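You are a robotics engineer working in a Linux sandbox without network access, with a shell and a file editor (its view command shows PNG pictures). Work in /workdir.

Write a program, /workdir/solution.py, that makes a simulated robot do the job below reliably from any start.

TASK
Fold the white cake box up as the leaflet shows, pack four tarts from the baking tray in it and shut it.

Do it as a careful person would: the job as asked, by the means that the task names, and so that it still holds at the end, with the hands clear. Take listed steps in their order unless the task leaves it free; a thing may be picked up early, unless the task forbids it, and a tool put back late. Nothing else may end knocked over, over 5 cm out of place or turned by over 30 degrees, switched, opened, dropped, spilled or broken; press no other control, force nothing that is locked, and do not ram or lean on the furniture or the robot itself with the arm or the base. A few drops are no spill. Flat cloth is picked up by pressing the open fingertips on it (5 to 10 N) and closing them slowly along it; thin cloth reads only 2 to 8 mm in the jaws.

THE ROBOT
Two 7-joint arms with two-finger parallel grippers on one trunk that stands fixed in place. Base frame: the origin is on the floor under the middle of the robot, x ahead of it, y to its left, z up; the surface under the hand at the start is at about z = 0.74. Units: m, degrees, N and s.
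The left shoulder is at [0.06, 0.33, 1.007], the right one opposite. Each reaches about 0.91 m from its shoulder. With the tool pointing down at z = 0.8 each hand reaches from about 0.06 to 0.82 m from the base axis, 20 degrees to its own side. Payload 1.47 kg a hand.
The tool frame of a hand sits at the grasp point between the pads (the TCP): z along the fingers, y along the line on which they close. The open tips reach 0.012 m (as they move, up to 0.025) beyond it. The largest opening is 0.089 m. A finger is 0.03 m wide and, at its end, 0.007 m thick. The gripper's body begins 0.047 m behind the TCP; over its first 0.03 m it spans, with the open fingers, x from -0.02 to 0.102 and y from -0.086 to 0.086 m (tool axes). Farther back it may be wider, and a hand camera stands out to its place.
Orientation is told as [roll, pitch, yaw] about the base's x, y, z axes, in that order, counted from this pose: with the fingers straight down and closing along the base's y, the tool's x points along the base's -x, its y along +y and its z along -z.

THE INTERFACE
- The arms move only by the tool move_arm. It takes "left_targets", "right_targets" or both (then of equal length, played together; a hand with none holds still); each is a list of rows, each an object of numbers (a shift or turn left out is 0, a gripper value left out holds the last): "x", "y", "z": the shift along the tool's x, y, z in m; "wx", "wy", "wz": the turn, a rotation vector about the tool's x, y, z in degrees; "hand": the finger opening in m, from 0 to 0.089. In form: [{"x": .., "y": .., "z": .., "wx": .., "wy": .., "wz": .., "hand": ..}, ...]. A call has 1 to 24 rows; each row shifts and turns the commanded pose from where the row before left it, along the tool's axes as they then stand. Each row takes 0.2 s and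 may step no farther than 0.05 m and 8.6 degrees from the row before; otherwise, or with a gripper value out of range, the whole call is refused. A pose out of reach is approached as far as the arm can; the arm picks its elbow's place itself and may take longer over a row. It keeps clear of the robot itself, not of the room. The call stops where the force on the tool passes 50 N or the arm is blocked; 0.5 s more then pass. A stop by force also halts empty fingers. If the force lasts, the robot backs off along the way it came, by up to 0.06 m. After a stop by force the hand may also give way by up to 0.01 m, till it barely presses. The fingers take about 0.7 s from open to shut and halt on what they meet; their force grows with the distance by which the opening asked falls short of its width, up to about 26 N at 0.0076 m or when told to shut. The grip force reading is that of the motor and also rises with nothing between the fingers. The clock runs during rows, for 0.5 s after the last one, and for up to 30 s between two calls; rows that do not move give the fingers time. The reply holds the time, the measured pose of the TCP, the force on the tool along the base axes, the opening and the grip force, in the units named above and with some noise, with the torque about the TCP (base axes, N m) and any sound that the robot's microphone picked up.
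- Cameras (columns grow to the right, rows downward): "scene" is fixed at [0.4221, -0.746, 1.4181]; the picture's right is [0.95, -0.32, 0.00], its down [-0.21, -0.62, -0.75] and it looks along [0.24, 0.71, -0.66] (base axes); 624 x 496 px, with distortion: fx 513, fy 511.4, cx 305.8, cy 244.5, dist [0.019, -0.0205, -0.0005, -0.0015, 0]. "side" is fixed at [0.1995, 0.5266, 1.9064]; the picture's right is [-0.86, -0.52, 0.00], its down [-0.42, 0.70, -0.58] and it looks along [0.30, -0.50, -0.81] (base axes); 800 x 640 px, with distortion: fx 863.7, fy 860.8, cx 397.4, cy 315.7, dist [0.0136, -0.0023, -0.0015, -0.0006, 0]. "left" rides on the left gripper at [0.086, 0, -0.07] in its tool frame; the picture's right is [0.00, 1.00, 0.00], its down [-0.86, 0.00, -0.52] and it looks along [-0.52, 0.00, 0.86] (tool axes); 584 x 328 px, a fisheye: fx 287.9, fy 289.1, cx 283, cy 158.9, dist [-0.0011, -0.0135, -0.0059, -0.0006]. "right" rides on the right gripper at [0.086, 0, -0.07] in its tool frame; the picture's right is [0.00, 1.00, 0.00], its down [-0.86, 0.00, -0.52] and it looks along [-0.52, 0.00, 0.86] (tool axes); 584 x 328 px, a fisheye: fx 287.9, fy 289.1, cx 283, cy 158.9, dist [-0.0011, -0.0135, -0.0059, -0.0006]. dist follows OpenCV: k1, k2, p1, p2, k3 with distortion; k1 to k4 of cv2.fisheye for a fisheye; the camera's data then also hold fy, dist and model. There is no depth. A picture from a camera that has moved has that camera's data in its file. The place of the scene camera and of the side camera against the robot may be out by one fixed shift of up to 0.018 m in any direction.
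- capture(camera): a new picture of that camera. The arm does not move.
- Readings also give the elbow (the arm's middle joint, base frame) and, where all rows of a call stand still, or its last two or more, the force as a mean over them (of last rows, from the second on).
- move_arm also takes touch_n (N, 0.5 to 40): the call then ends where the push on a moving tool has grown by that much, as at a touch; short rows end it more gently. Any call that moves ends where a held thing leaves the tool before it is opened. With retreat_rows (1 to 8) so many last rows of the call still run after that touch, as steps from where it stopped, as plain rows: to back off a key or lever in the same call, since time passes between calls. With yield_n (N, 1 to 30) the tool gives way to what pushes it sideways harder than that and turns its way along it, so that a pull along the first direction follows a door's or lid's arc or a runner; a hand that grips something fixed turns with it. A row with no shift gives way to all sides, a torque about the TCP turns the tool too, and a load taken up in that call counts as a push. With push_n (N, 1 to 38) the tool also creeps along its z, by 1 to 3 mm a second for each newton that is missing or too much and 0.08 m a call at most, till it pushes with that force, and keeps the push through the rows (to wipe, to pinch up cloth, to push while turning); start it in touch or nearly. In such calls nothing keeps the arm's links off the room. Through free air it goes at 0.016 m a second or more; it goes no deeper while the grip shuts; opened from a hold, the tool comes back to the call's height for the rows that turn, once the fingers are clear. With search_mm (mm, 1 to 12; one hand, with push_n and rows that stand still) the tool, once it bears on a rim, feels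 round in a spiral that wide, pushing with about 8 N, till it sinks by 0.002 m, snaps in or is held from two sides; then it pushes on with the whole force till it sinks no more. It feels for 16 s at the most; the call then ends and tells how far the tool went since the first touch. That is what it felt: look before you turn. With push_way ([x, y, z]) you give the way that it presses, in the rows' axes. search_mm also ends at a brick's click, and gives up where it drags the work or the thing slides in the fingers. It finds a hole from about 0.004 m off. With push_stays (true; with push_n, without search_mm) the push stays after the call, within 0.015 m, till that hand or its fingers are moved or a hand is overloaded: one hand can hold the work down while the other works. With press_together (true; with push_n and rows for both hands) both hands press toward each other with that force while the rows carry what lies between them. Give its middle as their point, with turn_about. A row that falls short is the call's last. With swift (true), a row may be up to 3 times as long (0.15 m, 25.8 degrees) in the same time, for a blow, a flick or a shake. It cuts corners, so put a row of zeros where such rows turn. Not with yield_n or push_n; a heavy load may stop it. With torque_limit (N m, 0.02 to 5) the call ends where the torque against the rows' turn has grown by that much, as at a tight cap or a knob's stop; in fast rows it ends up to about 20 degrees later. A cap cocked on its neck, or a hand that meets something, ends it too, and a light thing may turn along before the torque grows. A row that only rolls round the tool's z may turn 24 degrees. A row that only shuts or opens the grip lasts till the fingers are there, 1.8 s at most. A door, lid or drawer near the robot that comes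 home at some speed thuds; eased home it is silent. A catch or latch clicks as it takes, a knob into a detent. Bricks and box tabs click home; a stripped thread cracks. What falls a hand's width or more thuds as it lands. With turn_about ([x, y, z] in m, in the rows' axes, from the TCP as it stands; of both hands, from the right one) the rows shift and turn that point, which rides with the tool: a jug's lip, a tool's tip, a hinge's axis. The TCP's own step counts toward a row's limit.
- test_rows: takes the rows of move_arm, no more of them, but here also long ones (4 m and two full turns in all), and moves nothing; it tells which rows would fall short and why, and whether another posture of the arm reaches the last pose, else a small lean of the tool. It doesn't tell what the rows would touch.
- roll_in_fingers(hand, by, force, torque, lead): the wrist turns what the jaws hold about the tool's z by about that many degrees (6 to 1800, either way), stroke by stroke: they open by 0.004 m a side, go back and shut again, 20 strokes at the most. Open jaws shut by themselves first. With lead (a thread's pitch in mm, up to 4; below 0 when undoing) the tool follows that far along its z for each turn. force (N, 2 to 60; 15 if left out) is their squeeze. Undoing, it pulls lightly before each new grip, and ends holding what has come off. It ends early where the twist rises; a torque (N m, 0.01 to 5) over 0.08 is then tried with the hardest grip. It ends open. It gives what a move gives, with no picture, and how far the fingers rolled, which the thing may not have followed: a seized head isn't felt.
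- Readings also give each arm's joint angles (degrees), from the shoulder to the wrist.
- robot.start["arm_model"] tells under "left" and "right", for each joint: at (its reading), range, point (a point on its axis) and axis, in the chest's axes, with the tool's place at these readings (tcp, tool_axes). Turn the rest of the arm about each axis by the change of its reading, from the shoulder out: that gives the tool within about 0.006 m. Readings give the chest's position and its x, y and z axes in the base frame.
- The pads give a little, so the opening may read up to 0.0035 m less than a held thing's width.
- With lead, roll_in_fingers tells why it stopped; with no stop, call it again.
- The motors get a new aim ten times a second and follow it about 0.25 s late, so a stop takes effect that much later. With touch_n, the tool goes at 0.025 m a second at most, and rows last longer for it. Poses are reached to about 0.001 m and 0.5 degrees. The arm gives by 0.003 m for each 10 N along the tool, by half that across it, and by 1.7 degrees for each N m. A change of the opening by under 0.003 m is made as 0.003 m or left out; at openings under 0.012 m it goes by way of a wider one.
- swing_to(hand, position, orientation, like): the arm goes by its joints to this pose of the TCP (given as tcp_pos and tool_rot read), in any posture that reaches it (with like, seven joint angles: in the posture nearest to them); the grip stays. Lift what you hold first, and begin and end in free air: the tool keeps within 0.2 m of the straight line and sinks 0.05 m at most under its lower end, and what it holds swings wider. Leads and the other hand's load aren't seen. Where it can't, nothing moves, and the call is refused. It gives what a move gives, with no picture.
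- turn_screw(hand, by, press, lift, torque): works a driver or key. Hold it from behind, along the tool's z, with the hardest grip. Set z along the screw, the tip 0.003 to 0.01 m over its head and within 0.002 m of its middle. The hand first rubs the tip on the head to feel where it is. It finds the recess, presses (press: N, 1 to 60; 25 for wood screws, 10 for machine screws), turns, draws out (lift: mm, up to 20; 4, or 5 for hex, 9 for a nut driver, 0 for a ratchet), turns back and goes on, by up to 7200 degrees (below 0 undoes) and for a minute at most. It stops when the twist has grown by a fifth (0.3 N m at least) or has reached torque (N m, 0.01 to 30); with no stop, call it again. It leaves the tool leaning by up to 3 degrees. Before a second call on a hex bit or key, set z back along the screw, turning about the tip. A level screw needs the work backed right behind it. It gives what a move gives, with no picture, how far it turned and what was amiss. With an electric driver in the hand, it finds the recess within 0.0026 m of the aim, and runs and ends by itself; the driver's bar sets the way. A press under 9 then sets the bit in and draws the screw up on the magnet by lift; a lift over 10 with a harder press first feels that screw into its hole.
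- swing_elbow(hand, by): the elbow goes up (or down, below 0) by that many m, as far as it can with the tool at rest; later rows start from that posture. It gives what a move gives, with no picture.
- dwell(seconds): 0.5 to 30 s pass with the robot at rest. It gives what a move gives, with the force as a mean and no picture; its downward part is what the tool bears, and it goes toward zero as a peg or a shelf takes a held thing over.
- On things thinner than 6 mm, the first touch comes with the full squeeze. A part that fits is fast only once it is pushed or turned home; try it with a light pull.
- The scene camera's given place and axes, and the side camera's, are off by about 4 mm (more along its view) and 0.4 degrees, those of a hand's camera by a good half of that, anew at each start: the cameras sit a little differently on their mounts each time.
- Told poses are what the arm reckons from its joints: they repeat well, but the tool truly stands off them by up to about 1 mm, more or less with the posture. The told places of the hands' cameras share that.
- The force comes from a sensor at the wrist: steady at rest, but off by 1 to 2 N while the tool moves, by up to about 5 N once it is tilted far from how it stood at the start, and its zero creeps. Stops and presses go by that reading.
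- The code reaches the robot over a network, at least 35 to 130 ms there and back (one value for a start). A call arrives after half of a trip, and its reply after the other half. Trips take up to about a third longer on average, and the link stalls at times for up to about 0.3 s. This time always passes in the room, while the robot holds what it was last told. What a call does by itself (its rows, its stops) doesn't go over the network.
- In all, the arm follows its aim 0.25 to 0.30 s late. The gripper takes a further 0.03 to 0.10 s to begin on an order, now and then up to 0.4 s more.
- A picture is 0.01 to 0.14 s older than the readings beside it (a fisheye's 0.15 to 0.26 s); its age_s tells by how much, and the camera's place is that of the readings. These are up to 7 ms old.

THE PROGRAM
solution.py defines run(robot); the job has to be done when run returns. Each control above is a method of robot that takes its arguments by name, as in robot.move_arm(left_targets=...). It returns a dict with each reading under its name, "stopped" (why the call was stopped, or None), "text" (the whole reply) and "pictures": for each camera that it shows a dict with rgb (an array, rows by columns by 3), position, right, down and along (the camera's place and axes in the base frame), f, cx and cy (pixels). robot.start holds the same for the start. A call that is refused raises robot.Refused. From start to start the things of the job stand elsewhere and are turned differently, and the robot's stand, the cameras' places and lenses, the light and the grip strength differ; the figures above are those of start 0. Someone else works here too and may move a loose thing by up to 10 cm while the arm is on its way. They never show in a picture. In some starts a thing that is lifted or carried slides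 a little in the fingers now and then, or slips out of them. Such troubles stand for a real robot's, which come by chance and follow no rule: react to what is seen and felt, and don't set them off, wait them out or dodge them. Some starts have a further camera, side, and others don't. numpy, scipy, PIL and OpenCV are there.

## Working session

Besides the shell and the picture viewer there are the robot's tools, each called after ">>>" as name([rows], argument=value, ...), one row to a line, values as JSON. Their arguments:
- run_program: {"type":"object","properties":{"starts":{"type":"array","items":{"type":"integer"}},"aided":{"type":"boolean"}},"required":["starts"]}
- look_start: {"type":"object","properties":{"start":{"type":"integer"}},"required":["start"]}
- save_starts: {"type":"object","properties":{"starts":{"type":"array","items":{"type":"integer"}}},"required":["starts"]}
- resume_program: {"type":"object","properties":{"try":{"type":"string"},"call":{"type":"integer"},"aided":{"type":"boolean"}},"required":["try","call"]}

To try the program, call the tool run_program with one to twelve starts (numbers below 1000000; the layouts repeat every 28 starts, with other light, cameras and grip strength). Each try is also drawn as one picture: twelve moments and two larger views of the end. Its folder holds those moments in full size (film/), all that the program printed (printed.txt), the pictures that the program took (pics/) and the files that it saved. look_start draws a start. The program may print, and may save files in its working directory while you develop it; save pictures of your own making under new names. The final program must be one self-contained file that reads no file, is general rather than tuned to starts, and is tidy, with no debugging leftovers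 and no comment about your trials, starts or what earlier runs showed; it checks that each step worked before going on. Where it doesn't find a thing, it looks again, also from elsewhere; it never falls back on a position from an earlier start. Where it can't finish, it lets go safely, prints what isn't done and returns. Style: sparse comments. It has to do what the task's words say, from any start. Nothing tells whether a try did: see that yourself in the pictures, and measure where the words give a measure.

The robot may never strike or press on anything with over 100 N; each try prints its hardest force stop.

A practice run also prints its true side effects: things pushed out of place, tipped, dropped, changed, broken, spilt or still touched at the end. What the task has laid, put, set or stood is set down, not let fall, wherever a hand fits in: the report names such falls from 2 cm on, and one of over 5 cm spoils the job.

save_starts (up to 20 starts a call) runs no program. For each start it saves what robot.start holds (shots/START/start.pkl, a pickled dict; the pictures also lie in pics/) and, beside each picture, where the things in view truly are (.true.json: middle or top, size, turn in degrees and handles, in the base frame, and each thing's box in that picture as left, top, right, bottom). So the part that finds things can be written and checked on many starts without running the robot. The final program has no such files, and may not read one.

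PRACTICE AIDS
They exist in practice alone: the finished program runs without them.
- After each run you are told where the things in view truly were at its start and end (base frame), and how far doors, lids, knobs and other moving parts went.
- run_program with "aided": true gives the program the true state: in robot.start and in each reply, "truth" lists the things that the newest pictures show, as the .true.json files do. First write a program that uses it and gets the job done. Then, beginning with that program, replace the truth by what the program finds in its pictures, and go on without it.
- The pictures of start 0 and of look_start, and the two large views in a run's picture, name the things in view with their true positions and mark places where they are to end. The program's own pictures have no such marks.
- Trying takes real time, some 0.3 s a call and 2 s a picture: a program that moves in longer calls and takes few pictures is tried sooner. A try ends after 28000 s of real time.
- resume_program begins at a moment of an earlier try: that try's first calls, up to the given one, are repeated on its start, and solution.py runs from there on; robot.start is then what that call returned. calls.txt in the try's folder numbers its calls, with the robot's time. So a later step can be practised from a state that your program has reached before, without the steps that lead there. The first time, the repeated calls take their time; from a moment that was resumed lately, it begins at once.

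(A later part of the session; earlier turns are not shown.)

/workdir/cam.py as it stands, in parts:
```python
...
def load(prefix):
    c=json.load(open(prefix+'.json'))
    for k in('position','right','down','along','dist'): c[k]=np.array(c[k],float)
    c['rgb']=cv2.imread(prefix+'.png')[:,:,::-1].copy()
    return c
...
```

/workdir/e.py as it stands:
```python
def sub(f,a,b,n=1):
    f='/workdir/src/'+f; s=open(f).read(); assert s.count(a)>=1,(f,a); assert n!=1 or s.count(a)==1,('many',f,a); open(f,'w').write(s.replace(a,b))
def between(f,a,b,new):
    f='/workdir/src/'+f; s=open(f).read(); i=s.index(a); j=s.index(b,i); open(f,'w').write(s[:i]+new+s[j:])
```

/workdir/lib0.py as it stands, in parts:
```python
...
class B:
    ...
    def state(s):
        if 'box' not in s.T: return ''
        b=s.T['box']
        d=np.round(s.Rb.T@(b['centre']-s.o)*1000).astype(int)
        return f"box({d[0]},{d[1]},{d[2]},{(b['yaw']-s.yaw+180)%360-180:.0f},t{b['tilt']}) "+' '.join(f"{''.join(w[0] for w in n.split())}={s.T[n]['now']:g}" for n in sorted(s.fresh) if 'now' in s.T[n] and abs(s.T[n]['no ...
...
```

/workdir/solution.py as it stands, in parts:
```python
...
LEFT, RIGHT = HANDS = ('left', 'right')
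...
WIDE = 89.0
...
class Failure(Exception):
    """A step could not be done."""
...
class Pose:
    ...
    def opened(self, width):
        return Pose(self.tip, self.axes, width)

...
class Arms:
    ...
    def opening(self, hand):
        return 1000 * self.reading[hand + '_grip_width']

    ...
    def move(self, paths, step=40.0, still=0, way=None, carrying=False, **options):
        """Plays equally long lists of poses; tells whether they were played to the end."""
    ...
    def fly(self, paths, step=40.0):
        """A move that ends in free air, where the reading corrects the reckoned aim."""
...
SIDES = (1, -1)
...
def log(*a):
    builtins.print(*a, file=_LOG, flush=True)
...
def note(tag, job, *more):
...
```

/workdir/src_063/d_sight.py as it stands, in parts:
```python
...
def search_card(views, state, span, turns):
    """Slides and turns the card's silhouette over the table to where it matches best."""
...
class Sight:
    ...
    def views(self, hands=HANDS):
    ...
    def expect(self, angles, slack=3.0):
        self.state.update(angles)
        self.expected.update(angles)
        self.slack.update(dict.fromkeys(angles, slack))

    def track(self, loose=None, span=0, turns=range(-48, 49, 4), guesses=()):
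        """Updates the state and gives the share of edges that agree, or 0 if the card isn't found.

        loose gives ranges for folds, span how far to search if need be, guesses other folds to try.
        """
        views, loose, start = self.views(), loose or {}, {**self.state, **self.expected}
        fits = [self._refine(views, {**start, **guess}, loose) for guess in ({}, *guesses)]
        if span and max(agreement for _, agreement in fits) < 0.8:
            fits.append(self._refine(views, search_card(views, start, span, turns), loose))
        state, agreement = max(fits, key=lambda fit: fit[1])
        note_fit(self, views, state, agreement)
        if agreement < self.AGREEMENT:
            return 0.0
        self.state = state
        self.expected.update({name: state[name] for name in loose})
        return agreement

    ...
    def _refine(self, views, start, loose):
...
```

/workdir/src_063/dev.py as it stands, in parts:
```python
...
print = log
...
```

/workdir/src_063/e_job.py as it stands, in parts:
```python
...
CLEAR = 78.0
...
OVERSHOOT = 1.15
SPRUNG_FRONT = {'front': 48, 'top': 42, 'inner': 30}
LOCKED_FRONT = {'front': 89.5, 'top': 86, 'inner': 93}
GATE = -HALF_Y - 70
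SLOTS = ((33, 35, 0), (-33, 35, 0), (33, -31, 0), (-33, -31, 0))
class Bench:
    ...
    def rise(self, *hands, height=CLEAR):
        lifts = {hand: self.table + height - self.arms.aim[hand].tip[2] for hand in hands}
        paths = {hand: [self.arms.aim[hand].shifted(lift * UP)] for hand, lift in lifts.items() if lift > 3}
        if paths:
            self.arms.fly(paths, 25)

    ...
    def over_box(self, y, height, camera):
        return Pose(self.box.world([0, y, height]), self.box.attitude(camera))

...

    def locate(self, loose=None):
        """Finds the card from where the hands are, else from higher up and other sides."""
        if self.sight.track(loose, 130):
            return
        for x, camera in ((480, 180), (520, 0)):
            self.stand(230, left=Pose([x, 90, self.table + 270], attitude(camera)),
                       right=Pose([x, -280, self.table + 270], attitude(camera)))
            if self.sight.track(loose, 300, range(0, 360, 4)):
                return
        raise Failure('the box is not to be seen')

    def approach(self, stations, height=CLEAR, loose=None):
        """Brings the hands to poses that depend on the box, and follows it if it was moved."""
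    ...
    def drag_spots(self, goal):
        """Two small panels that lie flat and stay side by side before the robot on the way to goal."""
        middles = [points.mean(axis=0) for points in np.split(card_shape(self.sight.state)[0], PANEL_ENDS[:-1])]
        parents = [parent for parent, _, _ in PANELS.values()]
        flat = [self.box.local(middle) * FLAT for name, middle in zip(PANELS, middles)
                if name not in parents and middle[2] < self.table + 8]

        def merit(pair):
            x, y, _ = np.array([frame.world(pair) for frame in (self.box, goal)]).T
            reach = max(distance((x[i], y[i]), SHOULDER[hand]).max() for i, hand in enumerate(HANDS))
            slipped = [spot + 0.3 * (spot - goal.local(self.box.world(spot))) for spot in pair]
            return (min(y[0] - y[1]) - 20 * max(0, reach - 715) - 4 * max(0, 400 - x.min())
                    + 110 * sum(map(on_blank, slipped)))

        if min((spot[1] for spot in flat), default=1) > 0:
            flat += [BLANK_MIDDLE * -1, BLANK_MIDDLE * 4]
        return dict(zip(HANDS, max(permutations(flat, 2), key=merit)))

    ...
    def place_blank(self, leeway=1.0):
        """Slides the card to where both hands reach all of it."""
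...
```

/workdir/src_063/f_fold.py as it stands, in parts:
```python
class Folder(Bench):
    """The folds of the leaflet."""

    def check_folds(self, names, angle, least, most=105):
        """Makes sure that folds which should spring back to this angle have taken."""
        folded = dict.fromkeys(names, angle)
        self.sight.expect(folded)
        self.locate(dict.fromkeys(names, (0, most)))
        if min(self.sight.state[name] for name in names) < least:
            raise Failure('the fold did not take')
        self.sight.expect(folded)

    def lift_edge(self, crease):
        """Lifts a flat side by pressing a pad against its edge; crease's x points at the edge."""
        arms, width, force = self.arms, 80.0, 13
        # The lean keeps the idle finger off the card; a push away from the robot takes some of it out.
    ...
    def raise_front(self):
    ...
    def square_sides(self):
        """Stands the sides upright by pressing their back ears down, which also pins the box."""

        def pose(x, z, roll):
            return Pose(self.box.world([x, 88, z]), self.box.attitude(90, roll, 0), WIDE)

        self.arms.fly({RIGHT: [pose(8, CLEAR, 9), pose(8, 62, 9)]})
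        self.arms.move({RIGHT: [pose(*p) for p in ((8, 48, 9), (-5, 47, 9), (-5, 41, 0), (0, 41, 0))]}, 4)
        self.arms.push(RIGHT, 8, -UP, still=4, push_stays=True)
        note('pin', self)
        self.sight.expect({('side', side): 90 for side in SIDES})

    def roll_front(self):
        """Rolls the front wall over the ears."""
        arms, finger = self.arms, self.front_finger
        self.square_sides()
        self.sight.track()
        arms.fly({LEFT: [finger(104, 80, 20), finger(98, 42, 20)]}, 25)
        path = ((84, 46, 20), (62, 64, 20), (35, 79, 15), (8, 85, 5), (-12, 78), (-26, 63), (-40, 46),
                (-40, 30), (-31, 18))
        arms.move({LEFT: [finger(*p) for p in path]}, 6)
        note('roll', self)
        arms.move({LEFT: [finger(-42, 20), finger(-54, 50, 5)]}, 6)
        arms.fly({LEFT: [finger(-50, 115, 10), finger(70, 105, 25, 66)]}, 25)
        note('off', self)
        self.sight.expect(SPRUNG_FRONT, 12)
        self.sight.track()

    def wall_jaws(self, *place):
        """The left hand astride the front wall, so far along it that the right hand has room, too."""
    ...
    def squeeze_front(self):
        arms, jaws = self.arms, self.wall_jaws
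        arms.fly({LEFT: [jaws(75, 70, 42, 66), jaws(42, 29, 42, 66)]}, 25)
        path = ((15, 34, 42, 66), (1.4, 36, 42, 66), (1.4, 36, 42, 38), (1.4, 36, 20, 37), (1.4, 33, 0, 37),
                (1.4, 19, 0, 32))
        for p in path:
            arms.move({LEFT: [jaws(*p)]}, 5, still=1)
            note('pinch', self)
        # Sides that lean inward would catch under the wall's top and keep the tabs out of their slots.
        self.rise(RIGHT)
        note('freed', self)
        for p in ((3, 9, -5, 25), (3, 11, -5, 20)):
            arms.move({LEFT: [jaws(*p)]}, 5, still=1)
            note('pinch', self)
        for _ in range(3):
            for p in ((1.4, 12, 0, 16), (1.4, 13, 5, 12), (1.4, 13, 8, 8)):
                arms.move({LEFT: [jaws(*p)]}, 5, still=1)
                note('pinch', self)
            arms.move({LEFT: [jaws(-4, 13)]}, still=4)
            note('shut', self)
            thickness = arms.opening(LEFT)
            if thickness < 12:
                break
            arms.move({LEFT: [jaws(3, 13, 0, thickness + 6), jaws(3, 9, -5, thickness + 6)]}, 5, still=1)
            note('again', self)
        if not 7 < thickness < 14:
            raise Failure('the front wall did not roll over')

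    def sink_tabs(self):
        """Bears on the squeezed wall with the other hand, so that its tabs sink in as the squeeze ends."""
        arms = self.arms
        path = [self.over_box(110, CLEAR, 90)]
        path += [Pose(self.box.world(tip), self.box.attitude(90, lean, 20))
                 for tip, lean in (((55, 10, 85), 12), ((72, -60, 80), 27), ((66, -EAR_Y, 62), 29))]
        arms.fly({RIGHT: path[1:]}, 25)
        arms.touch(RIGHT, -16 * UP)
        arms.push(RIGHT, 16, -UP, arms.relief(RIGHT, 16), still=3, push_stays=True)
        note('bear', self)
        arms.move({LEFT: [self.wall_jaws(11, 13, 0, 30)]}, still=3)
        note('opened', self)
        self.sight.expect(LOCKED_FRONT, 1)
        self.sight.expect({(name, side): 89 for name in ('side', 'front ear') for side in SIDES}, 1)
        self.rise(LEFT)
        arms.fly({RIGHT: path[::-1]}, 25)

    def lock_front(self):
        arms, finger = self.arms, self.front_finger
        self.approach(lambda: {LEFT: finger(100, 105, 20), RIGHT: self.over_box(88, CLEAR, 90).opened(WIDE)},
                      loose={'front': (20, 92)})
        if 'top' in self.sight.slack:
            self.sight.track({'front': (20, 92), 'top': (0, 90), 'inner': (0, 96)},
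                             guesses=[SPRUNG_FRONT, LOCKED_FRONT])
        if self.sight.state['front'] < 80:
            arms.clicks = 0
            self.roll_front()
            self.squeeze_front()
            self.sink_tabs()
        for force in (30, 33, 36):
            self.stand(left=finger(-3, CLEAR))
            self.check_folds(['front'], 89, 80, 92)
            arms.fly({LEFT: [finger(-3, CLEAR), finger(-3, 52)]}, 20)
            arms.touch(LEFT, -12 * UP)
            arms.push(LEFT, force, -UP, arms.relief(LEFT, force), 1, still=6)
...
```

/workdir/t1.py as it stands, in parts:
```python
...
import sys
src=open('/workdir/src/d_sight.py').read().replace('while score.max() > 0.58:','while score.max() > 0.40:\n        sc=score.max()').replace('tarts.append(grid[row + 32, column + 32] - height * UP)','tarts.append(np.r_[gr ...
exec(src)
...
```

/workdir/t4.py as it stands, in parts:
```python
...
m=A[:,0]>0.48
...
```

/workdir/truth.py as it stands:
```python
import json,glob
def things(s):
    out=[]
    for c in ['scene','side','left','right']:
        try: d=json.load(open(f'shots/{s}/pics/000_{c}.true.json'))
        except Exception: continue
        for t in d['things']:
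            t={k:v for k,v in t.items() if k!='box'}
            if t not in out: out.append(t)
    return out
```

```bash
cd /workdir; for r in 066 067; do grep -vE "^(right_|chest|left_elbow|left_joint|left joints)" runs/$r*/log.txt; done
```

```text
time: 294.4
left_tcp_pos: [0.5176, -0.0934, 0.7732]
left_tool_rot: [0.2, 0.2, -178.8]
left_ft_force: [-2.0, 0.0, 6.0]
left_torque: [-0.16, -0.13, 0.02]
left_grip_width: 0.0176
left_grip_force: 5.5
{'name': 'white cake box', 'centre': [0.488, -0.2, 0.734], 'size': [0.163, 0.173, 0.003], 'yaw': -179.0, 'tilt': 0, 'foot_top_z': [0.732, 0.735]}
5 probe L(-32,-106,15)F(2,0,6)w17.6 R(2,60,77)F(-0,-0,-0)w88.8 box(0,0,0) fw=52 iw=27 lbe=87 lfe=69 ls=65 rbe=88 rfe=74 rs=71 wt=38 
wall top 38.2 [   0.  -114.    38.1]
inner wall 27.0 [   0.2 -104.    60.1]
front wall 51.5 [   0.2 -101.    18.1]
left front ear 69.0 [-67.6 -93.8  31.1]
right back ear 88.3 [64.5 83.9 29.1]
left back ear 87.0 [-68.5  84.2  31.1]
right front ear 74.5 [ 63.4 -91.1  30.1]
back wall -0.0 [-1.00e-01  1.08e+02  1.10e+00]
left side 64.9 [-91.   -0.4  20.1]
right side 71.3 [88.  -0.5 21.1]
time: 332.3
left_tcp_pos: [0.5247, -0.0903, 0.7908]
left_tool_rot: [8.4, 0.6, 178.1]
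left_ft_force: [0.1, -2.3, 10.2]
left_torque: [-0.12, -0.1, -0.21]
left_grip_width: 0.0451
left_grip_force: 27.8
{'name': 'white cake box', 'centre': [0.487, -0.186, 0.763], 'size': [0.163, 0.173, 0.003], 'yaw': 178.0, 'tilt': 12, 'foot_top_z': [0.743, 0.783]}
5 probe L(-35,-94,35)F(0,2,10)w45.1 R(-0,74,89)F(-1,0,-0)w88.9 box(0,0,0,12) bw=-2 fw=56 iw=88 lbe=87 lfe=88 ls=92 rbe=88 rfe=88 rs=92 wt=37 
left front ear 88.5 [-53.  -86.9  33.1]
inner wall 87.5 [  0.4 -96.   53.1]
wall top 36.6 [   1.1 -116.    45.1]
front wall 56.5 [   0.5 -100.    27.1]
back wall -1.7 [  0.3 106.1  53.1]
left back ear 86.9 [-56.8  78.1  69.1]
right back ear 87.9 [56.3 78.  68.1]
right front ear 88.5 [ 54.  -86.2  33.1]
left side 91.5 [-80.9  -4.8  51.1]
right side 91.5 [81.2 -4.2 52.1]
```

>>> resume_program(try="066_start4030", call=184, aided=true)

```text
start 4030: the program ran to its end; ended at 291 s after 5 calls; force stops 0; side effects: tart box front is still touched; tart box roll is still touched; tart box inner is still touched; picture: runs/068_start4030/film.png
truly, at the start (base frame, m): white cake box middle [0.613, -0.1, 0.734], turned -173.0 degrees; tart middle [0.596, 0.184, 0.749], turned -4.0 degrees; white cake box inside top [0.614, -0.102, 0.735], turned -173.0 degrees; tart middle [0.586, 0.273, 0.749], turned -84.0 degrees; tart middle [0.685, 0.194, 0.749], turned 36.0 degrees; tart middle [0.675, 0.283, 0.749], turned -44.0 degrees; white cake box right side middle [0.511, -0.112, 0.734], turned to 0.0 degrees (shut 90.0, open 0.0); yellow napkin middle [0.587, 0.513, 0.748], its own corners [[0.472, 0.559, 0.737], [0.508, 0.471, 0.733], [0.644, 0.417, 0.735], [0.619, 0.571, 0.737]], 33% lying open; white cake box right front ear middle [0.498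, -0.002, 0.734], turned to -0.0 degrees (shut 90.0, open 0.0); baking tray middle [0.635, 0.234, 0.736], turned -84.0 degrees; white cake box right back ear middle [0.523, -0.218, 0.734], turned to 0.0 degrees (shut 90.0, open 0.0); white cake box front wall middle [0.601, 0.008, 0.734], turned to -0.0 degrees (shut 90.0, open 0.0); white cake box wall top middle [0.598, 0.032, 0.734], turned to -0.0 degrees (shut 90.0, open 0.0); white cake box inner wall middle [0.595, 0.057, 0.734], turned to 0.0 degrees (shut 90.0, open 0.0); white cake box back wall middle [0.626, -0.207, 0.734], turned to -0.0 degrees (shut 90.0, open 0.0); white cake box right lid wing middle [0.545, -0.323, 0.734], turned to 0.0 degrees (shut 90.0, open 0.0)
truly, at the end (base frame, m): white cake box middle [0.485, -0.192, 0.734], turned -179.0 degrees; tart middle [0.596, 0.184, 0.749], turned -4.0 degrees; white cake box inside top [0.485, -0.194, 0.735], turned -179.0 degrees; tart middle [0.586, 0.273, 0.749], turned -84.0 degrees; tart middle [0.685, 0.194, 0.749], turned 36.0 degrees; tart middle [0.675, 0.283, 0.749], turned -44.0 degrees; white cake box inner wall middle [0.483, -0.105, 0.776], turned to 94.1 degrees (shut 90.0, open 0.0); white cake box left front ear middle [0.537, -0.107, 0.754], turned to 88.7 degrees (shut 90.0, open 0.0); white cake box wall top middle [0.483, -0.084, 0.775], turned to 29.7 degrees (shut 90.0, open 0.0); white cake box front wall middle [0.483, -0.094, 0.753], turned to 60.1 degrees (shut 90.0, open 0.0); white cake box right back ear middle [0.431, -0.277, 0.754], turned to 88.5 degrees (shut 90.0, open 0.0); white cake box left back ear middle [0.544, -0.275, 0.754], turned to 87.3 degrees (shut 90.0, open 0.0); white cake box right front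 ear middle [0.43, -0.109, 0.754], turned to 88.7 degrees (shut 90.0, open 0.0); white cake box back wall middle [0.488, -0.3, 0.734], turned to -0.1 degrees (shut 90.0, open 0.0); white cake box left side middle [0.566, -0.19, 0.756], turned to 92.0 degrees (shut 90.0, open 0.0); white cake box right side middle [0.405, -0.194, 0.756], turned to 92.0 degrees (shut 90.0, open 0.0)
truly, parts that move: white cake box right side turns from 90 (shut) to 0 (open) degrees: 0 at the start, 0 to 137.1 on the way, 92 at the end; white cake box right front ear turns from 90 (shut) to 0 (open) degrees: -0 at the start, -5 to 145.8 on the way, 88.7 at the end; white cake box right back ear turns from 90 (shut) to 0 (open) degrees: 0 at the start, -5 to 170.7 on the way, 88.5 at the end; white cake box front wall turns from 90 (shut) to 0 (open) degrees: -0 at the start, -0 to 90.6 on the way, 60.1 at the end; white cake box wall top turns from 90 (shut) to 0 (open) degrees: -0 at the start, -0 to 98.2 on the way, 29.7 at the end; white cake box inner wall turns from 90 (shut) to 0 (open) degrees: 0 at the start, 0 to 97.6 on the way, 94.1 at the end; white cake box back wall turns from 90 (shut) to 0 (open) degrees: -0 at the start, -2.1 to 2.6 on the way, -0.1 at the end; white cake box right lid wing turns from 90 (shut) to 0 (open) degrees: 0 at the start, 0 to 0 on the way, 0 at the end
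```

>>> resume_program(try="067_start4032", call=206, aided=true)

```text
start 4032: the program ran to its end; ended at 326 s after 5 calls; force stops 0; side effects: tart box front is still touched; tart box roll is still touched; tart box inner is still touched; tart box right back ear is still touched; tart box left back ear is still touched; picture: runs/069_start4032/film.png
truly, at the start (base frame, m): white cake box middle [0.651, -0.235, 0.745], turned 91.0 degrees; tart middle [0.603, 0.118, 0.76], turned 143.0 degrees; white cake box inside top [0.649, -0.235, 0.746], turned 91.0 degrees; tart middle [0.691, 0.137, 0.76], turned 103.0 degrees; tart middle [0.584, 0.206, 0.76], turned -137.0 degrees; tart middle [0.671, 0.225, 0.76], turned -177.0 degrees; white cake box lid middle [0.44, -0.24, 0.745], turned to 0.0 degrees (shut 90.0, open 0.0); white cake box right lid wing middle [0.435, -0.146, 0.745], turned to 0.0 degrees (shut 90.0, open 0.0); white cake box lid flap middle [0.341, -0.242, 0.745], turned to 0.0 degrees (shut 90.0, open 0.0); white cake box left lid wing middle [0.439, -0.333, 0.745], turned to 0.0 degrees (shut 90.0, open 0.0); white cake box back wall middle [0.543, -0.237, 0.745], turned to -0.0 degrees (shut 90.0, open 0.0); white cake box right back ear middle [0.541, -0.135, 0.745], turned to 0.0 degrees (shut 90.0, open 0.0); white cake box left back ear middle [0.546, -0.34, 0.745], turned to 0.0 degrees (shut 90.0, open 0.0); baking tray middle [0.637, 0.171, 0.747], turned 103.0 degrees; white cake box right side middle [0.648, -0.132, 0.745], turned to 0.0 degrees (shut 90.0, open 0.0); white cake box left side middle [0.653, -0.338, 0.745], turned to 0.0 degrees (shut 90.0, open 0.0)
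truly, at the end (base frame, m): white cake box middle [0.486, -0.188, 0.745], turned 178.0 degrees; tart middle [0.603, 0.118, 0.76], turned 143.0 degrees; white cake box inside top [0.486, -0.19, 0.746], turned 178.0 degrees; tart middle [0.691, 0.137, 0.76], turned 103.0 degrees; tart middle [0.584, 0.206, 0.76], turned -137.0 degrees; tart middle [0.671, 0.225, 0.76], turned -177.0 degrees; white cake box inner wall middle [0.488, -0.102, 0.788], turned to 95.6 degrees (shut 90.0, open 0.0); white cake box left front ear middle [0.542, -0.106, 0.765], turned to 88.7 degrees (shut 90.0, open 0.0); white cake box wall top middle [0.489, -0.081, 0.786], turned to 28.0 degrees (shut 90.0, open 0.0); white cake box front wall middle [0.489, -0.091, 0.764], turned to 61.5 degrees (shut 90.0, open 0.0); white cake box back wall middle [0.482, -0.296, 0.745], turned to 0.0 degrees (shut 90.0, open 0.0); white cake box left back ear middle [0.541, -0.266, 0.766], turned to 107.3 degrees (shut 90.0, open 0.0); white cake box right back ear middle [0.426, -0.262, 0.766], turned to 107.5 degrees (shut 90.0, open 0.0); white cake box right front ear middle [0.435, -0.103, 0.765], turned to 88.7 degrees (shut 90.0, open 0.0); white cake box left side middle [0.566, -0.191, 0.767], turned to 92.1 degrees (shut 90.0, open 0.0); white cake box right side middle [0.405, -0.186, 0.767], turned to 92.1 degrees (shut 90.0, open 0.0)
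truly, parts that move: white cake box lid turns from 90 (shut) to 0 (open) degrees: 0 at the start, 0 to 0 on the way, -0 at the end; white cake box right lid wing turns from 90 (shut) to 0 (open) degrees: 0 at the start, 0 to 0 on the way, 0 at the end; white cake box lid flap turns from 90 (shut) to 0 (open) degrees: 0 at the start, 0 to 0 on the way, 0 at the end; white cake box left lid wing turns from 90 (shut) to 0 (open) degrees: 0 at the start, 0 to 0 on the way, 0 at the end; white cake box back wall turns from 90 (shut) to 0 (open) degrees: -0 at the start, -2 to 2.7 on the way, 0 at the end; white cake box right back ear turns from 90 (shut) to 0 (open) degrees: 0 at the start, -5.1 to 169.3 on the way, 107.5 at the end; white cake box left back ear turns from 90 (shut) to 0 (open) degrees: 0 at the start, -0.2 to 170 on the way, 107.3 at the end; white cake box right side turns from 90 (shut) to 0 (open) degrees: 0 at the start, 0 to 137 on the way, 92.1 at the end
```

```bash
cd /workdir; for r in 068 069; do grep -vE "^(right_|chest|left_elbow|left_joint|left joints)" runs/$r*/log.txt; ls runs/$r*/pics | tail -8 | tr '\n' ' '; done
```

```text
time: 289.4
left_tcp_pos: [0.518, -0.1045, 0.7925]
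left_tool_rot: [0.4, 0.3, -178.6]
left_ft_force: [-7.5, 3.1, 22.1]
left_torque: [0.15, 0.17, 0.01]
left_grip_width: 0.0451
left_grip_force: 25.9
right joints allow a turn about the tool's z of: [120.0, -270.0]
{'name': 'white cake box', 'centre': [0.485, -0.192, 0.734], 'size': [0.163, 0.173, 0.003], 'yaw': -179.0, 'tilt': 0, 'foot_top_z': [0.732, 0.735]}
5 probe L(-35,-87,36)F(7,-3,22)w45.1 R(-1,68,77)F(-0,-0,-0)w88.8 box(0,0,0) fw=60 iw=94 lbe=87 lfe=89 ls=92 rbe=88 rfe=89 rs=92 wt=30 
inner wall 94.1 [  0.5 -87.   43.1]
left front ear 88.7 [-53.5 -84.1  21.1]
wall top 29.7 [ 1.00e-01 -1.08e+02  4.21e+01]
front wall 60.1 [  0.3 -98.   20.1]
right back ear 88.5 [55.5 84.  21.1]
left back ear 87.3 [-57.5  84.   21.1]
right front ear 88.7 [ 53.5 -83.9  21.1]
back wall -0.1 [ -1.1 108.    1.1]
left side 92.0 [-81.   -0.6  23.1]
right side 92.0 [80.   0.6 23.1]
220_left.json 220_left.png 221_right.json 221_right.png 222_scene.json 222_scene.png 223_side.json 223_side.png time: 324.5
left_tcp_pos: [0.5232, -0.1028, 0.7959]
left_tool_rot: [0.2, 0.0, 178.2]
left_ft_force: [-4.4, 3.2, 14.1]
left_torque: [0.07, 0.17, 0.04]
left_grip_width: 0.0451
left_grip_force: 27.9
{'name': 'white cake box', 'centre': [0.486, -0.188, 0.745], 'size': [0.163, 0.173, 0.003], 'yaw': 178.0, 'tilt': 0, 'foot_top_z': [0.743, 0.746]}
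5 probe L(-34,-86,40)F(4,-3,14)w45.1 R(-1,72,39)F(-0,-0,9)w91.3 box(0,0,0) fw=62 iw=96 lbe=107 lfe=89 ls=92 rbe=108 rfe=89 rs=92 wt=28 
inner wall 95.6 [  1.  -86.   55.1]
left front ear 88.7 [-53.1 -83.9  32.1]
wall top 28.0 [   0.7 -107.    53.1]
front wall 61.5 [  0.4 -97.   31.1]
back wall 0.0 [  0.2 108.1  12.1]
left back ear 107.3 [-57.7  76.   33.1]
right back ear 107.5 [57.4 76.  33.1]
right front ear 88.7 [ 53.9 -83.2  32.1]
left side 92.1 [-80.1   0.2  34.1]
right side 92.1 [81.   0.8 34.1]
245_left.json 245_left.png 246_right.json 246_right.png 247_scene.json 247_scene.png 248_side.json 248_side.png 
```

```bash
cd /workdir && ls runs/064_start4030/pics | grep left.png | tail -6 | tr '\n' ' '; ls runs/064_start4032/pics | grep left.png | tail -6 | tr '\n' ' '; python3 - <<'E'
import cv2,glob,numpy as np
def g(r,k): return sorted(glob.glob(f'runs/{r}/pics/*left.png'))[k]
fs=['runs/063_start4030/pics/206_left.png',g('064_start4030',-3),'runs/063_start4032/pics/233_left.png',g('064_start4032',-3),'runs/068_start4030/pics/220_left.png','runs/069_start4032/pics/245_left.png']
print(fs)
im=[cv2.imread(f) for f in fs]
cv2.imwrite('v/m.png',np.vstack([np.hstack(im[i:i+2]) for i in (0,2,4)]))
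E
```

```text
190_left.png 193_left.png 199_left.png 207_left.png 235_left.png 244_left.png 217_left.png 220_left.png 226_left.png 234_left.png 262_left.png 270_left.png ['runs/063_start4030/pics/206_left.png', 'runs/064_start4030/pics/207_left.png', 'runs/063_start4032/pics/233_left.png', 'runs/064_start4032/pics/234_left.png', 'runs/068_start4030/pics/220_left.png', 'runs/069_start4032/pics/245_left.png']
```

View /workdir/v/m.png

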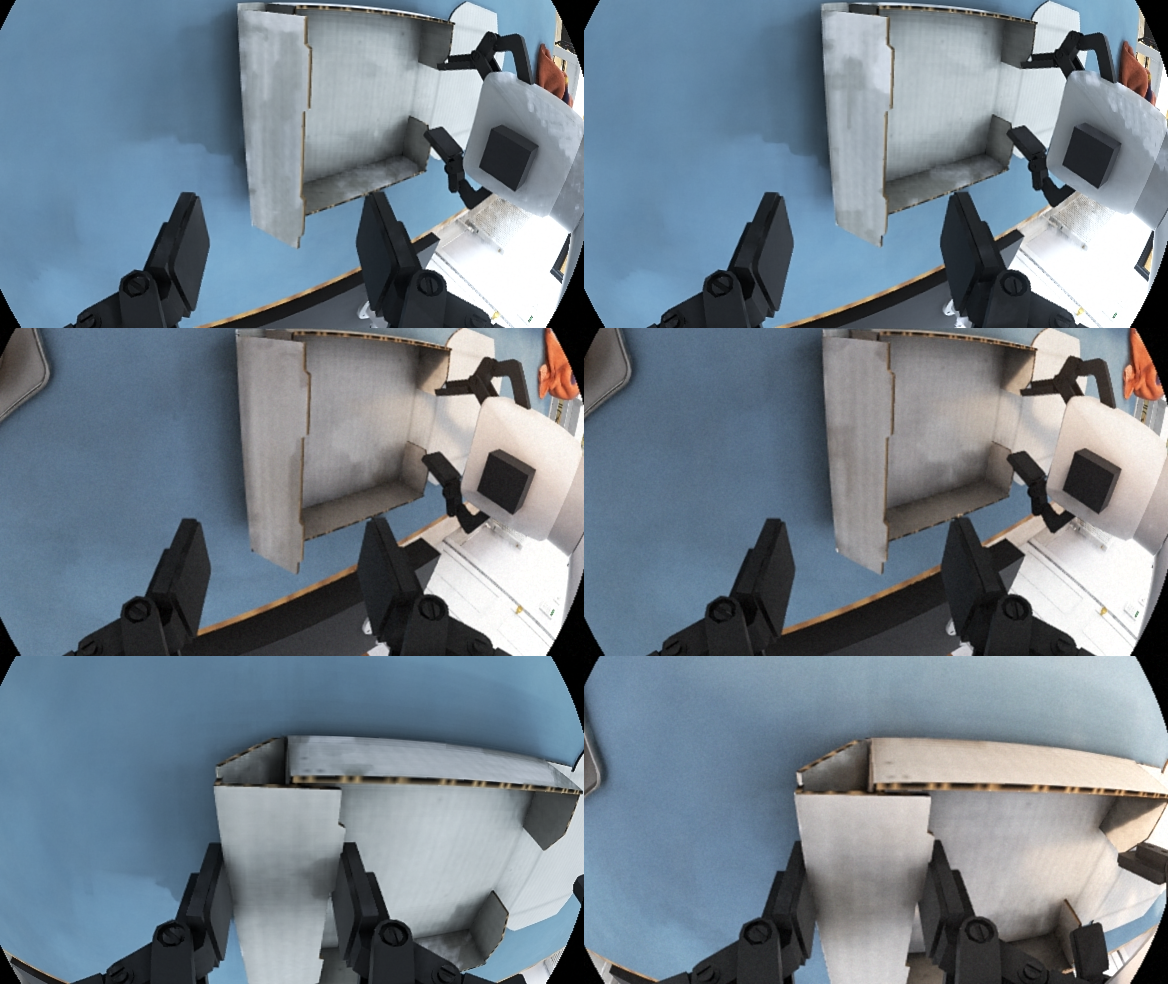

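```bash
cd /workdir && python3 - <<'E'
from e import *
sub('f_fold.py','''        arms.fly({LEFT: [jaws(75, 70, 42, 66), jaws(42, 29, 42, 66)]}, 25)
        path = ((15, 34, 42, 66), (1.4, 36, 42, 66), (1.4, 36, 42, 38), (1.4, 36, 20, 37), (1.4, 33, 0, 37),
                (1.4, 19, 0, 32))
        for p in path:
            arms.move({LEFT: [jaws(*p)]}, 5, still=1)
            note('pinch', self)
''','''        arms.fly({LEFT: [jaws(85, 70, 42, 37), jaws(66, 34, 42, 37)]}, 25)
        for p in ((35, 30, 42, 37), (15, 34, 42, 37), (1.4, 36, 42, 37), (1.4, 36, 20, 37), (1.4, 33, 0, 37),
                  (1.4, 19, 0, 32)):
            arms.move({LEFT: [jaws(*p)]}, 5, still=1)
            note('pinch', self)
            if arms.opening(LEFT) > 42:
                raise Failure('the inner wall is caught by its edge')
''')
sub('f_fold.py','''        self.sight.expect({(name, side): 89 for name in ('side', 'front ear') for side in SIDES}, 1)
''','')
between('f_fold.py','    def lock_front(self):',"        if self.sight.state['front'] < 80:",'''    def find_front(self):
        """Finds out whether the rolled wall holds or has sprung open."""
        self.sight.expect({**SPRUNG_FRONT, **dict.fromkeys(FRONT_CORNERS, 72)}, 6)
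        self.locate({'front': (20, 92), 'top': (20, 90), 'inner': (0, 96)}, [LOCKED_FRONT])
        if self.sight.state['front'] >= 80:
            self.sight.expect(LOCKED_FRONT, 1)

    def lock_front(self):
        arms, finger = self.arms, self.front_finger
        if 'top' in self.sight.slack:
            self.find_front()
        self.place_blank(3)
        self.approach(lambda: {LEFT: finger(100, 105, 20), RIGHT: self.over_box(88, CLEAR, 90).opened(WIDE)},
                      loose={'front': (20, 92)})
''')
sub('e_job.py',"""SPRUNG_FRONT = {'front': 48, 'top': 42, 'inner': 30}
LOCKED_FRONT = {'front': 89.5, 'top': 86, 'inner': 93}
""","""FRONT_CORNERS = [(name, side) for name in ('side', 'front ear') for side in SIDES]
SPRUNG_FRONT = {'front': 48, 'top': 42, 'inner': 30}
LOCKED_FRONT = {'front': 89.5, 'top': 86, 'inner': 93, **dict.fromkeys(FRONT_CORNERS, 89)}
""")
sub('e_job.py','def locate(self, loose=None):','def locate(self, loose=None, guesses=()):')
sub('e_job.py','self.sight.track(loose, 130):','self.sight.track(loose, 130, guesses):')
sub('e_job.py','self.sight.track(loose, 300, range(0, 360, 4)):','self.sight.track(loose, 300, guesses, range(0, 360, 4)):')
sub('e_job.py','BLANK_MIDDLE * -1,','BLANK_MIDDLE * -0.3,')
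sub('d_sight.py','span=0, turns=range(-48, 49, 4), guesses=()):','span=0, guesses=(), turns=range(-48, 49, 4)):')
sub('d_sight.py','''        views, loose, start = self.views(), loose or {}, {**self.state, **self.expected}
        fits = [self._refine(views, {**start, **guess}, loose) for guess in ({}, *guesses)]
        if span and max(agreement for _, agreement in fits) < 0.8:
            fits.append(self._refine(views, search_card(views, start, span, turns), loose))
''','''        views, loose = self.views(), loose or {}
        starts = [{**self.state, **self.expected, **guess} for guess in ({}, *guesses)]
        fits = [self._refine(views, start, loose) for start in starts]
        if span and max(agreement for _, agreement in fits) < 0.8:
            fits += [self._refine(views, search_card(views, start, span, turns), loose) for start in starts]
''')
E
./mk from=064_start4030:"roll the front" until="fold up the back" trouble=3 && cat >> solution.py <<'E'

_sink = Folder.sink_tabs
def _once(self):
    Folder.sink_tabs = _sink
    raise Failure('forced')
Folder.sink_tabs = _once
E
```

```text
064_start4030 160
```

>>> resume_program(try="064_start4030", call=160, aided=true)

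```text
start 4030: the program ran to its end; ended at 406 s after 83 calls; force stops 0; side effects: none; picture: runs/070_start4030/film.png
truly, at the start (base frame, m): white cake box middle [0.613, -0.1, 0.734], turned -173.0 degrees; tart middle [0.596, 0.184, 0.749], turned -4.0 degrees; white cake box inside top [0.614, -0.102, 0.735], turned -173.0 degrees; tart middle [0.586, 0.273, 0.749], turned -84.0 degrees; tart middle [0.685, 0.194, 0.749], turned 36.0 degrees; tart middle [0.675, 0.283, 0.749], turned -44.0 degrees; white cake box right side middle [0.511, -0.112, 0.734], turned to 0.0 degrees (shut 90.0, open 0.0); yellow napkin middle [0.587, 0.513, 0.748], its own corners [[0.472, 0.559, 0.737], [0.508, 0.471, 0.733], [0.644, 0.417, 0.735], [0.619, 0.571, 0.737]], 33% lying open; white cake box right front ear middle [0.498, -0.002, 0.734], turned to -0.0 degrees (shut 90.0, open 0.0); baking tray middle [0.635, 0.234, 0.736], turned -84.0 degrees; white cake box right back ear middle [0.523, -0.218, 0.734], turned to 0.0 degrees (shut 90.0, open 0.0); white cake box front wall middle [0.601, 0.008, 0.734], turned to -0.0 degrees (shut 90.0, open 0.0); white cake box wall top middle [0.598, 0.032, 0.734], turned to -0.0 degrees (shut 90.0, open 0.0); white cake box inner wall middle [0.595, 0.057, 0.734], turned to 0.0 degrees (shut 90.0, open 0.0); white cake box back wall middle [0.626, -0.207, 0.734], turned to -0.0 degrees (shut 90.0, open 0.0); white cake box right lid wing middle [0.545, -0.323, 0.734], turned to 0.0 degrees (shut 90.0, open 0.0)
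truly, at the end (base frame, m): white cake box middle [0.493, -0.214, 0.734], turned 179.0 degrees; tart middle [0.596, 0.184, 0.749], turned -4.0 degrees; white cake box inside top [0.493, -0.216, 0.735], turned 179.0 degrees; tart middle [0.586, 0.273, 0.749], turned -84.0 degrees; tart middle [0.685, 0.194, 0.749], turned 36.0 degrees; tart middle [0.675, 0.283, 0.749], turned -44.0 degrees; white cake box left back ear middle [0.556, -0.3, 0.762], turned to 87.2 degrees (shut 90.0, open 0.0); white cake box right back ear middle [0.425, -0.297, 0.763], turned to 88.4 degrees (shut 90.0, open 0.0); white cake box left side middle [0.581, -0.216, 0.754], turned to 72.2 degrees (shut 90.0, open 0.0); white cake box back wall middle [0.491, -0.323, 0.734], turned to -0.0 degrees (shut 90.0, open 0.0); white cake box right side middle [0.404, -0.212, 0.754], turned to 68.5 degrees (shut 90.0, open 0.0); white cake box left front ear middle [0.559, -0.125, 0.762], turned to 73.4 degrees (shut 90.0, open 0.0); white cake box inner wall middle [0.497, -0.059, 0.751], turned to -0.1 degrees (shut 90.0, open 0.0); white cake box right front ear middle [0.43, -0.122, 0.763], turned to 73.4 degrees (shut 90.0, open 0.0); white cake box lid middle [0.488, -0.426, 0.734], turned to 0.0 degrees (shut 90.0, open 0.0); white cake box wall top middle [0.496, -0.083, 0.745], turned to 0.0 degrees (shut 90.0, open 0.0)
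truly, parts that move: white cake box right side turns from 90 (shut) to 0 (open) degrees: 0 at the start, 0 to 136.6 on the way, 68.5 at the end; white cake box right front ear turns from 90 (shut) to 0 (open) degrees: -0 at the start, -4.6 to 144.2 on the way, 73.4 at the end; white cake box right back ear turns from 90 (shut) to 0 (open) degrees: 0 at the start, -4.5 to 170.9 on the way, 88.4 at the end; white cake box front wall turns from 90 (shut) to 0 (open) degrees: -0 at the start, -0 to 88.6 on the way, 13.8 at the end; white cake box wall top turns from 90 (shut) to 0 (open) degrees: -0 at the start, -1.4 to 6.9 on the way, 0 at the end; white cake box inner wall turns from 90 (shut) to 0 (open) degrees: 0 at the start, -1 to 5.9 on the way, -0.1 at the end; white cake box back wall turns from 90 (shut) to 0 (open) degrees: -0 at the start, -2.3 to -0 on the way, -0 at the end; white cake box right lid wing turns from 90 (shut) to 0 (open) degrees: 0 at the start, 0 to 0 on the way, 0 at the end
```

```bash
cd /workdir && ./L
```

```text
#### 070_start4030 09:03:13 calls 243
== 161 252s roll the front wall over and lock it
164   fit q0.87 (483,-171,181) err(1.2,-0.0,-0.3,0.0) fw~43/42 rs~69/69 rfe~75 rbe~89/88 ls~67/67 lfe~75/73 lbe~90/87
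167 pin L(0,-187,105)F(1,-0,0) R(-1,88,39)F(-0,0,5)w90.4 box(1,-0,0) fw=34 lbe=87 lfe=74 ls=82 rbe=88 rs=85 
169   fit q0.85 (483,-170,181) err(1.0,0.6,-0.3,0.1) fw~36/34 rs~88/85 ls~82/82
172 roll L(0,-56,18)F(-0,0,0) R(-3,88,32)F(-0,-0,7)w91.2 box(1,1,0) fw=25 lfe=79 ls=88 rfe=84 rs=90 
174 off L(0,-127,119)F(1,-1,0)w66.4 box(1,1,0) 
176   fit q0.51 (482,-171,181) err(0.1,-0.0,-0.3,-0.2) fw~47/25 wt~41/1 iw~30/1 rs~94/90 ls~87/89 lfe~75/80
178 pinch L(-33,-107,42)F(1,-1,1)w37.6 R(-2,88,27)F(-1,-1,8)w90.4 box(2,42,0) fw=16 lbe=138 lfe=76 rbe=126 rfe=74 rs=81 
179 pinch L(-34,-86,46)F(1,-1,0)w37.6 box(2,44,0) fw=18 
180 pinch L(-34,-73,48)F(2,-1,0)w37.6 box(2,44,0) 
181 pinch L(-34,-69,42)F(1,-0,1)w37.1 box(2,44,0) 
182 pinch L(-33,-63,40)F(4,2,8)w38.7 box(2,44,0) fw=13 
183 pinch L(-35,-71,20)F(-1,-2,3)w33.9 R(-2,88,24)F(-0,-1,6)w89.9 box(2,44,0) fw=-0 lfe=58 ls=92 
185 freed R(-2,88,78)F(-0,-0,-0)w88.8 box(2,45,0) lbe=87 lfe=60 rbe=88 rs=68 
186 pinch L(-33,-74,11)F(-0,1,5)w27.5 box(2,43,0,13) bw=-2 fw=13 ls=85 
187 pinch L(-34,-78,11)F(0,1,2)w27.5 box(2,44,0,5) fw=10 lfe=51 
188 pinch box(2,44,0) bw=-1 ls=80 
   ! 189 stopped in row 2 (left hand): the held thing left the tool
190 pinch L(-35,-82,13)F(0,-0,0)w27.5 box(2,43,0) lfe=57 ls=72 
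191 pinch L(-35,-84,14)F(0,0,0)w27.5 box(2,42,0) 
192 shut box(1,42,0) 
193 again L(-35,-73,8)F(-0,0,1)w33.3 box(-8,49,-2) fw=7 lfe=84 ls=74 
194 pinch L(-35,-80,12)F(0,0,0)w16.3 box(-8,48,-2) fw=9 lfe=74 ls=72 
195 pinch L(-35,-83,14)F(0,-0,0)w12.5 box(-9,47,-2) 
196 pinch box(-9,45,-2) 
197 shut box(-9,44,-2) fw=12 
Trouble with "roll the front wall over and lock it": the front wall did not roll over.
197 trouble box(-9,44,-2) 
== 205 322s roll the front wall over and lock it
207   fit q0.72 (493,-212,179) err(0.4,1.8,-0.3,0.1) fw~83/14 wt~53/0 iw~-1/-0 rs~68/68 ls~73/72 lbe~86/87
211   fit q0.40 (489,-214,180) err(-4.2,0.0,-0.3,-1.2) fw~53/14 wt~86/0 iw~93/-0 rs~83/68 rfe~89/73 ls~89/72 lfe~89
216   fit q0.50 (494,-212,179) err(1.3,2.2,-0.3,0.5) fw~80 wt~86/0 iw~93/-0 rs~85/68 rfe~89/73 ls~77/72 lfe~89/73
220   fit q0.55 (500,-214,178) err(6.5,0.4,-0.3,1.3) wt~86/0 iw~93/-0 rs~88/68 rfe~89/73 rbe~84/88 ls~80/72 lfe~89/73
Trouble with "roll the front wall over and lock it": the box is not to be seen.
220 trouble L(-21,-302,270)F(-1,-0,0) R(-28,66,269)F(0,0,0) box(0,2,0) 
== 227 370s roll the front wall over and lock it
229   fit q0.70 (493,-212,179) err(0.3,2.0,-0.3,0.1) fw~83/14 wt~42/0 iw~14/-0 rs~68/68 rfe~72/73 rbe~89/88 ls~73/72 lfe~72/73
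233   fit q0.41 (489,-214,180) err(-4.2,0.2,-0.3,-1.2) fw~50/14 wt~86/0 iw~93/-0 rs~83/68 rfe~89/73 ls~89/72 lfe~89
238   fit q0.37 (499,-212,537) err(6.1,2.0,-0.3,1.5) fw~72 wt~86/0 iw~93/-0 rs~89/68 rfe~89/73 ls~83/72 lfe~89/73 lbe~89/87
242   fit q0.55 (499,-214,178) err(6.1,0.1,-0.3,1.2) fw~79 wt~86/0 iw~93/-0 rs~88/68 rfe~89/73 rbe~83/88 ls~80/72 lfe~89/73
Trouble with "roll the front wall over and lock it": the box is not to be seen.
242 trouble box(0,2,0) 
```

```bash
cd /workdir && cat vt.py | head -60; for r in 055 056 057 058 060 061; do for d in runs/$r*; do [ -f $d/log.txt ] && grep -A1 -E " (pin|off) " $d/log.txt | grep -oE "pin .*|q0\.[0-9]+" | sed -E 's/pin .*(fw=[0-9]+).*/\1/' | tr '\n' ' ' && echo -n "| "; done; done
```

```text
import glob,json,time,sys,pickle
for f in sorted(glob.glob('/workdir/src/[a-d]_*.py')): exec(open(f).read())
from cam import load
from truth import things
def overlay(view,state,scale=2,reach=3):
    im=cv2.resize(np.ascontiguousarray(view.lens['rgb'][:,:,::-1]),None,fx=scale,fy=scale,interpolation=cv2.INTER_CUBIC)
    h=cv2.resize(view.hidden,None,fx=scale,fy=scale)>0; im[h]=im[h]//2+np.array([60,0,60],np.uint8)
    P=view.project(state,card_shape(state)[0]); T=lambda p:((p+0.5)*scale-0.5)
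    for o in np.split(P,PANEL_ENDS[:-1]): cv2.polylines(im,[np.round(T(o)*16).astype(np.int32)],True,(0,0,255),1,cv2.LINE_AA,4)
    e=view.edges(state,reach)
    if e:
        for p,f in zip(e.pixels,e.found): cv2.circle(im,tuple(np.round(T(p)).astype(int).tolist()),2,(0,200,0) if f else (0,255,255),-1)
    return im
def montage(ims,n=2):
    while len(ims)%n: ims=ims+[ims[0]*0]
    cv2.imwrite('/workdir/v/m.png',np.vstack([np.hstack(ims[i:i+n]) for i in range(0,len(ims),n)]))

def flat_state(): return Sight(None).state
def note_fit(*a): pass
_J={}
def get_fit(run,n):
    d=glob.glob(f'/workdir/runs/{run}*')[0]
    _,st,vs,slack=[f for f in pickle.load(open(d+'/fits.pkl','rb')) if f[0]==n][0]
    if d not in _J: _J[d]={f[:-5]:np.array(json.load(open(f))['position']) for f in sorted(glob.glob(d+'/pics/*.json')) if 'true' not in f}
    views=[]
    for hand,pos,hid in vs:
        c=[p for p,q in _J[d].items() if p.endswith(hand) and np.abs(q-pos).max()<1e-4]
        p=min(c,key=lambda p:abs(int(p.split('/')[-1].split('_')[0])-n))
        v=View(hand,load(p)); v.name=p; v.hidden|=np.unpackbits(hid).reshape(v.size); v.warmth[v.hidden>0]=np.nan; views.append(v)
    return views,st,slack
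fw=36 q0.94 q0.84 | fw=35 q0.93 q0.93 | fw=37 q0.96 q0.94 | fw=35 q0.94 q0.87 | fw=36 q0.92 q0.95 | fw=38 q0.92 q0.86 | fw=37 q0.98 q0.81 | fw=35 q0.88 q0.85 | fw=36 q0.96 q0.87 | fw=36 q0.91 q0.88 | fw=38 q0.89 q0.88 | fw=35 q0.98 q0.90 | fw=37 q0.97 q0.88 | fw=36 q0.99 q0.85 | fw=38 q0.94 q0.86 | fw=37 q0.93 q0.88 | fw=34 q0.94 q0.92 | fw=37 q0.93 q0.90 | fw=37 q0.96 q0.90 | fw=37 q0.97 q0.94 | fw=36 q0.95 q0.88 | fw=37 q0.90 q0.87 | fw=36 q0.95 q0.89 | fw=34 q0.96 q0.91 | fw=36 q0.97 q0.93 | | fw=35 q0.84 q0.81 | fw=37 q0.89 q0.82 | fw=37 q0.91 q0.77 | fw=37 q0.91 q0.90 | fw=36 q0.97 q0.86 | fw=36 q0.91 q0.75 | fw=37 q0.93 q0.88 | fw=36 q0.94 q0.86 | fw=37 q0.96 q0.91 | fw=36 q0.97 q0.96 | fw=37 q0.89 q0.92 | | | 
```

```bash
cd /workdir && python3 - <<'E'
from e import *
sub('f_fold.py','''    """The folds of the leaflet."""

''','''    """The folds of the leaflet."""

    def __init__(self, robot):
        super().__init__(robot)
        self.front_moved = False

''')
sub('f_fold.py','''        self.sight.expect({('side', side): 90 for side in SIDES})
''','''        self.sight.expect(dict.fromkeys(FRONT_CORNERS, 90))
''')
between('f_fold.py','''        self.square_sides()
        self.sight.track()''',"        note('roll', self)",'''        arms.fly({LEFT: [finger(106, 80, 20), finger(102, 36, 20)]}, 25)
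        # The finger props the wall up, or the ears would push it down as the sides rise.
        arms.move({LEFT: [finger(84, 43, 20), finger(68, 53, 20)]}, 6)
        note('prop', self)
        self.square_sides()
        path = ((60, 65, 20), (35, 79, 15), (8, 85, 5), (-12, 78), (-26, 63), (-40, 46), (-40, 30), (-31, 18))
        arms.move({LEFT: [finger(*p) for p in path]}, 6)
''')
sub('f_fold.py','''        self.sight.expect(SPRUNG_FRONT, 12)
        self.sight.track()
''','''        self.sight.expect(SPRUNG_FRONT, 12)
        if not self.sight.track(guesses=[DROPPED_FRONT]) or self.sight.state['top'] < 20:
            raise Failure('the front wall slipped off the finger')
''')
between('f_fold.py','    def find_front(self):',"        self.place_blank(3)\n        self.approach(lambda: {LEFT: finger(100",'''    def find_front(self):
        """Finds out what has become of the front wall, and raises it if it has dropped."""
        sight = self.sight
        sight.expect({**SPRUNG_FRONT, **dict.fromkeys(FRONT_CORNERS, 72)}, 8)
        self.locate({'front': (0, 92)}, [DROPPED_FRONT, {'inner': 57}, LOCKED_FRONT])
        sight.expect(LOCKED_FRONT if sight.state['front'] >= 80 else {name: sight.state[name] for name in LOCKED_FRONT})
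        if sight.state['front'] < 30:
            self.raise_front()

    def lock_front(self):
        arms, finger = self.arms, self.front_finger
        if self.front_moved:
            self.find_front()
''')
sub('f_fold.py','''            arms.clicks = 0
''','''            self.front_moved, arms.clicks = True, 0
''')
sub('e_job.py',"SPRUNG_FRONT = {","DROPPED_FRONT = {'front': 25, 'top': 0, 'inner': 0}\nSPRUNG_FRONT = {")
E
cat > force1.py <<'E'

def _wrap(name, before=False):
    orig = getattr(Folder, name)
    def once(self):
        setattr(Folder, name, orig)
        orig(self)
        raise Failure('forced after ' + name)
    setattr(Folder, name, once)
def _edge():
    orig = Folder.squeeze_front
    def once(self):
        Folder.squeeze_front = orig
        arms, jaws = self.arms, self.wall_jaws
        arms.fly({LEFT: [jaws(75, 70, 42, 66), jaws(42, 29, 42, 66)]}, 25)
        for p in ((15, 34, 42, 66), (1.4, 36, 32, 66), (1.4, 36, 32, 38), (1.4, 36, 20, 37), (1.4, 33, 0, 37)):
            arms.move({LEFT: [jaws(*p)]}, 5, still=1)
            note('pinch', self)
        raise Failure('forced edge')
    Folder.squeeze_front = once
_run = run
def run(robot):
    import os, re as _re
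    k = int(round(robot.start['left_tcp_pos'][0] * 1e4)) % 5
    log('MODE', k)
    _edge() if k == 4 else _wrap(('square_sides', 'roll_front', 'squeeze_front', 'sink_tabs')[k])
    _run(robot)
E
python3 - <<'E'
import pickle,glob
o={}
for s in range(1000,1040):
    d=pickle.load(open(f'/workdir/shots/{s}/start.pkl','rb'))
    o.setdefault(int(round(d['left_tcp_pos'][0]*1e4))%5,[]).append(s)
print(o)
E
./mk until="fold up the back" trouble=4 && cat force1.py >> solution.py
```

```text
{4: [1000, 1006, 1026, 1029], 3: [1001, 1002, 1004, 1009, 1011, 1013, 1014, 1018, 1022, 1028, 1031, 1032, 1034, 1037], 2: [1003, 1007, 1024, 1033, 1039], 0: [1005, 1010, 1012, 1016, 1017, 1020, 1021, 1027, 1030, 1035], 1: [1008, 1015, 1019, 1023, 1025, 1036, 1038]}
```

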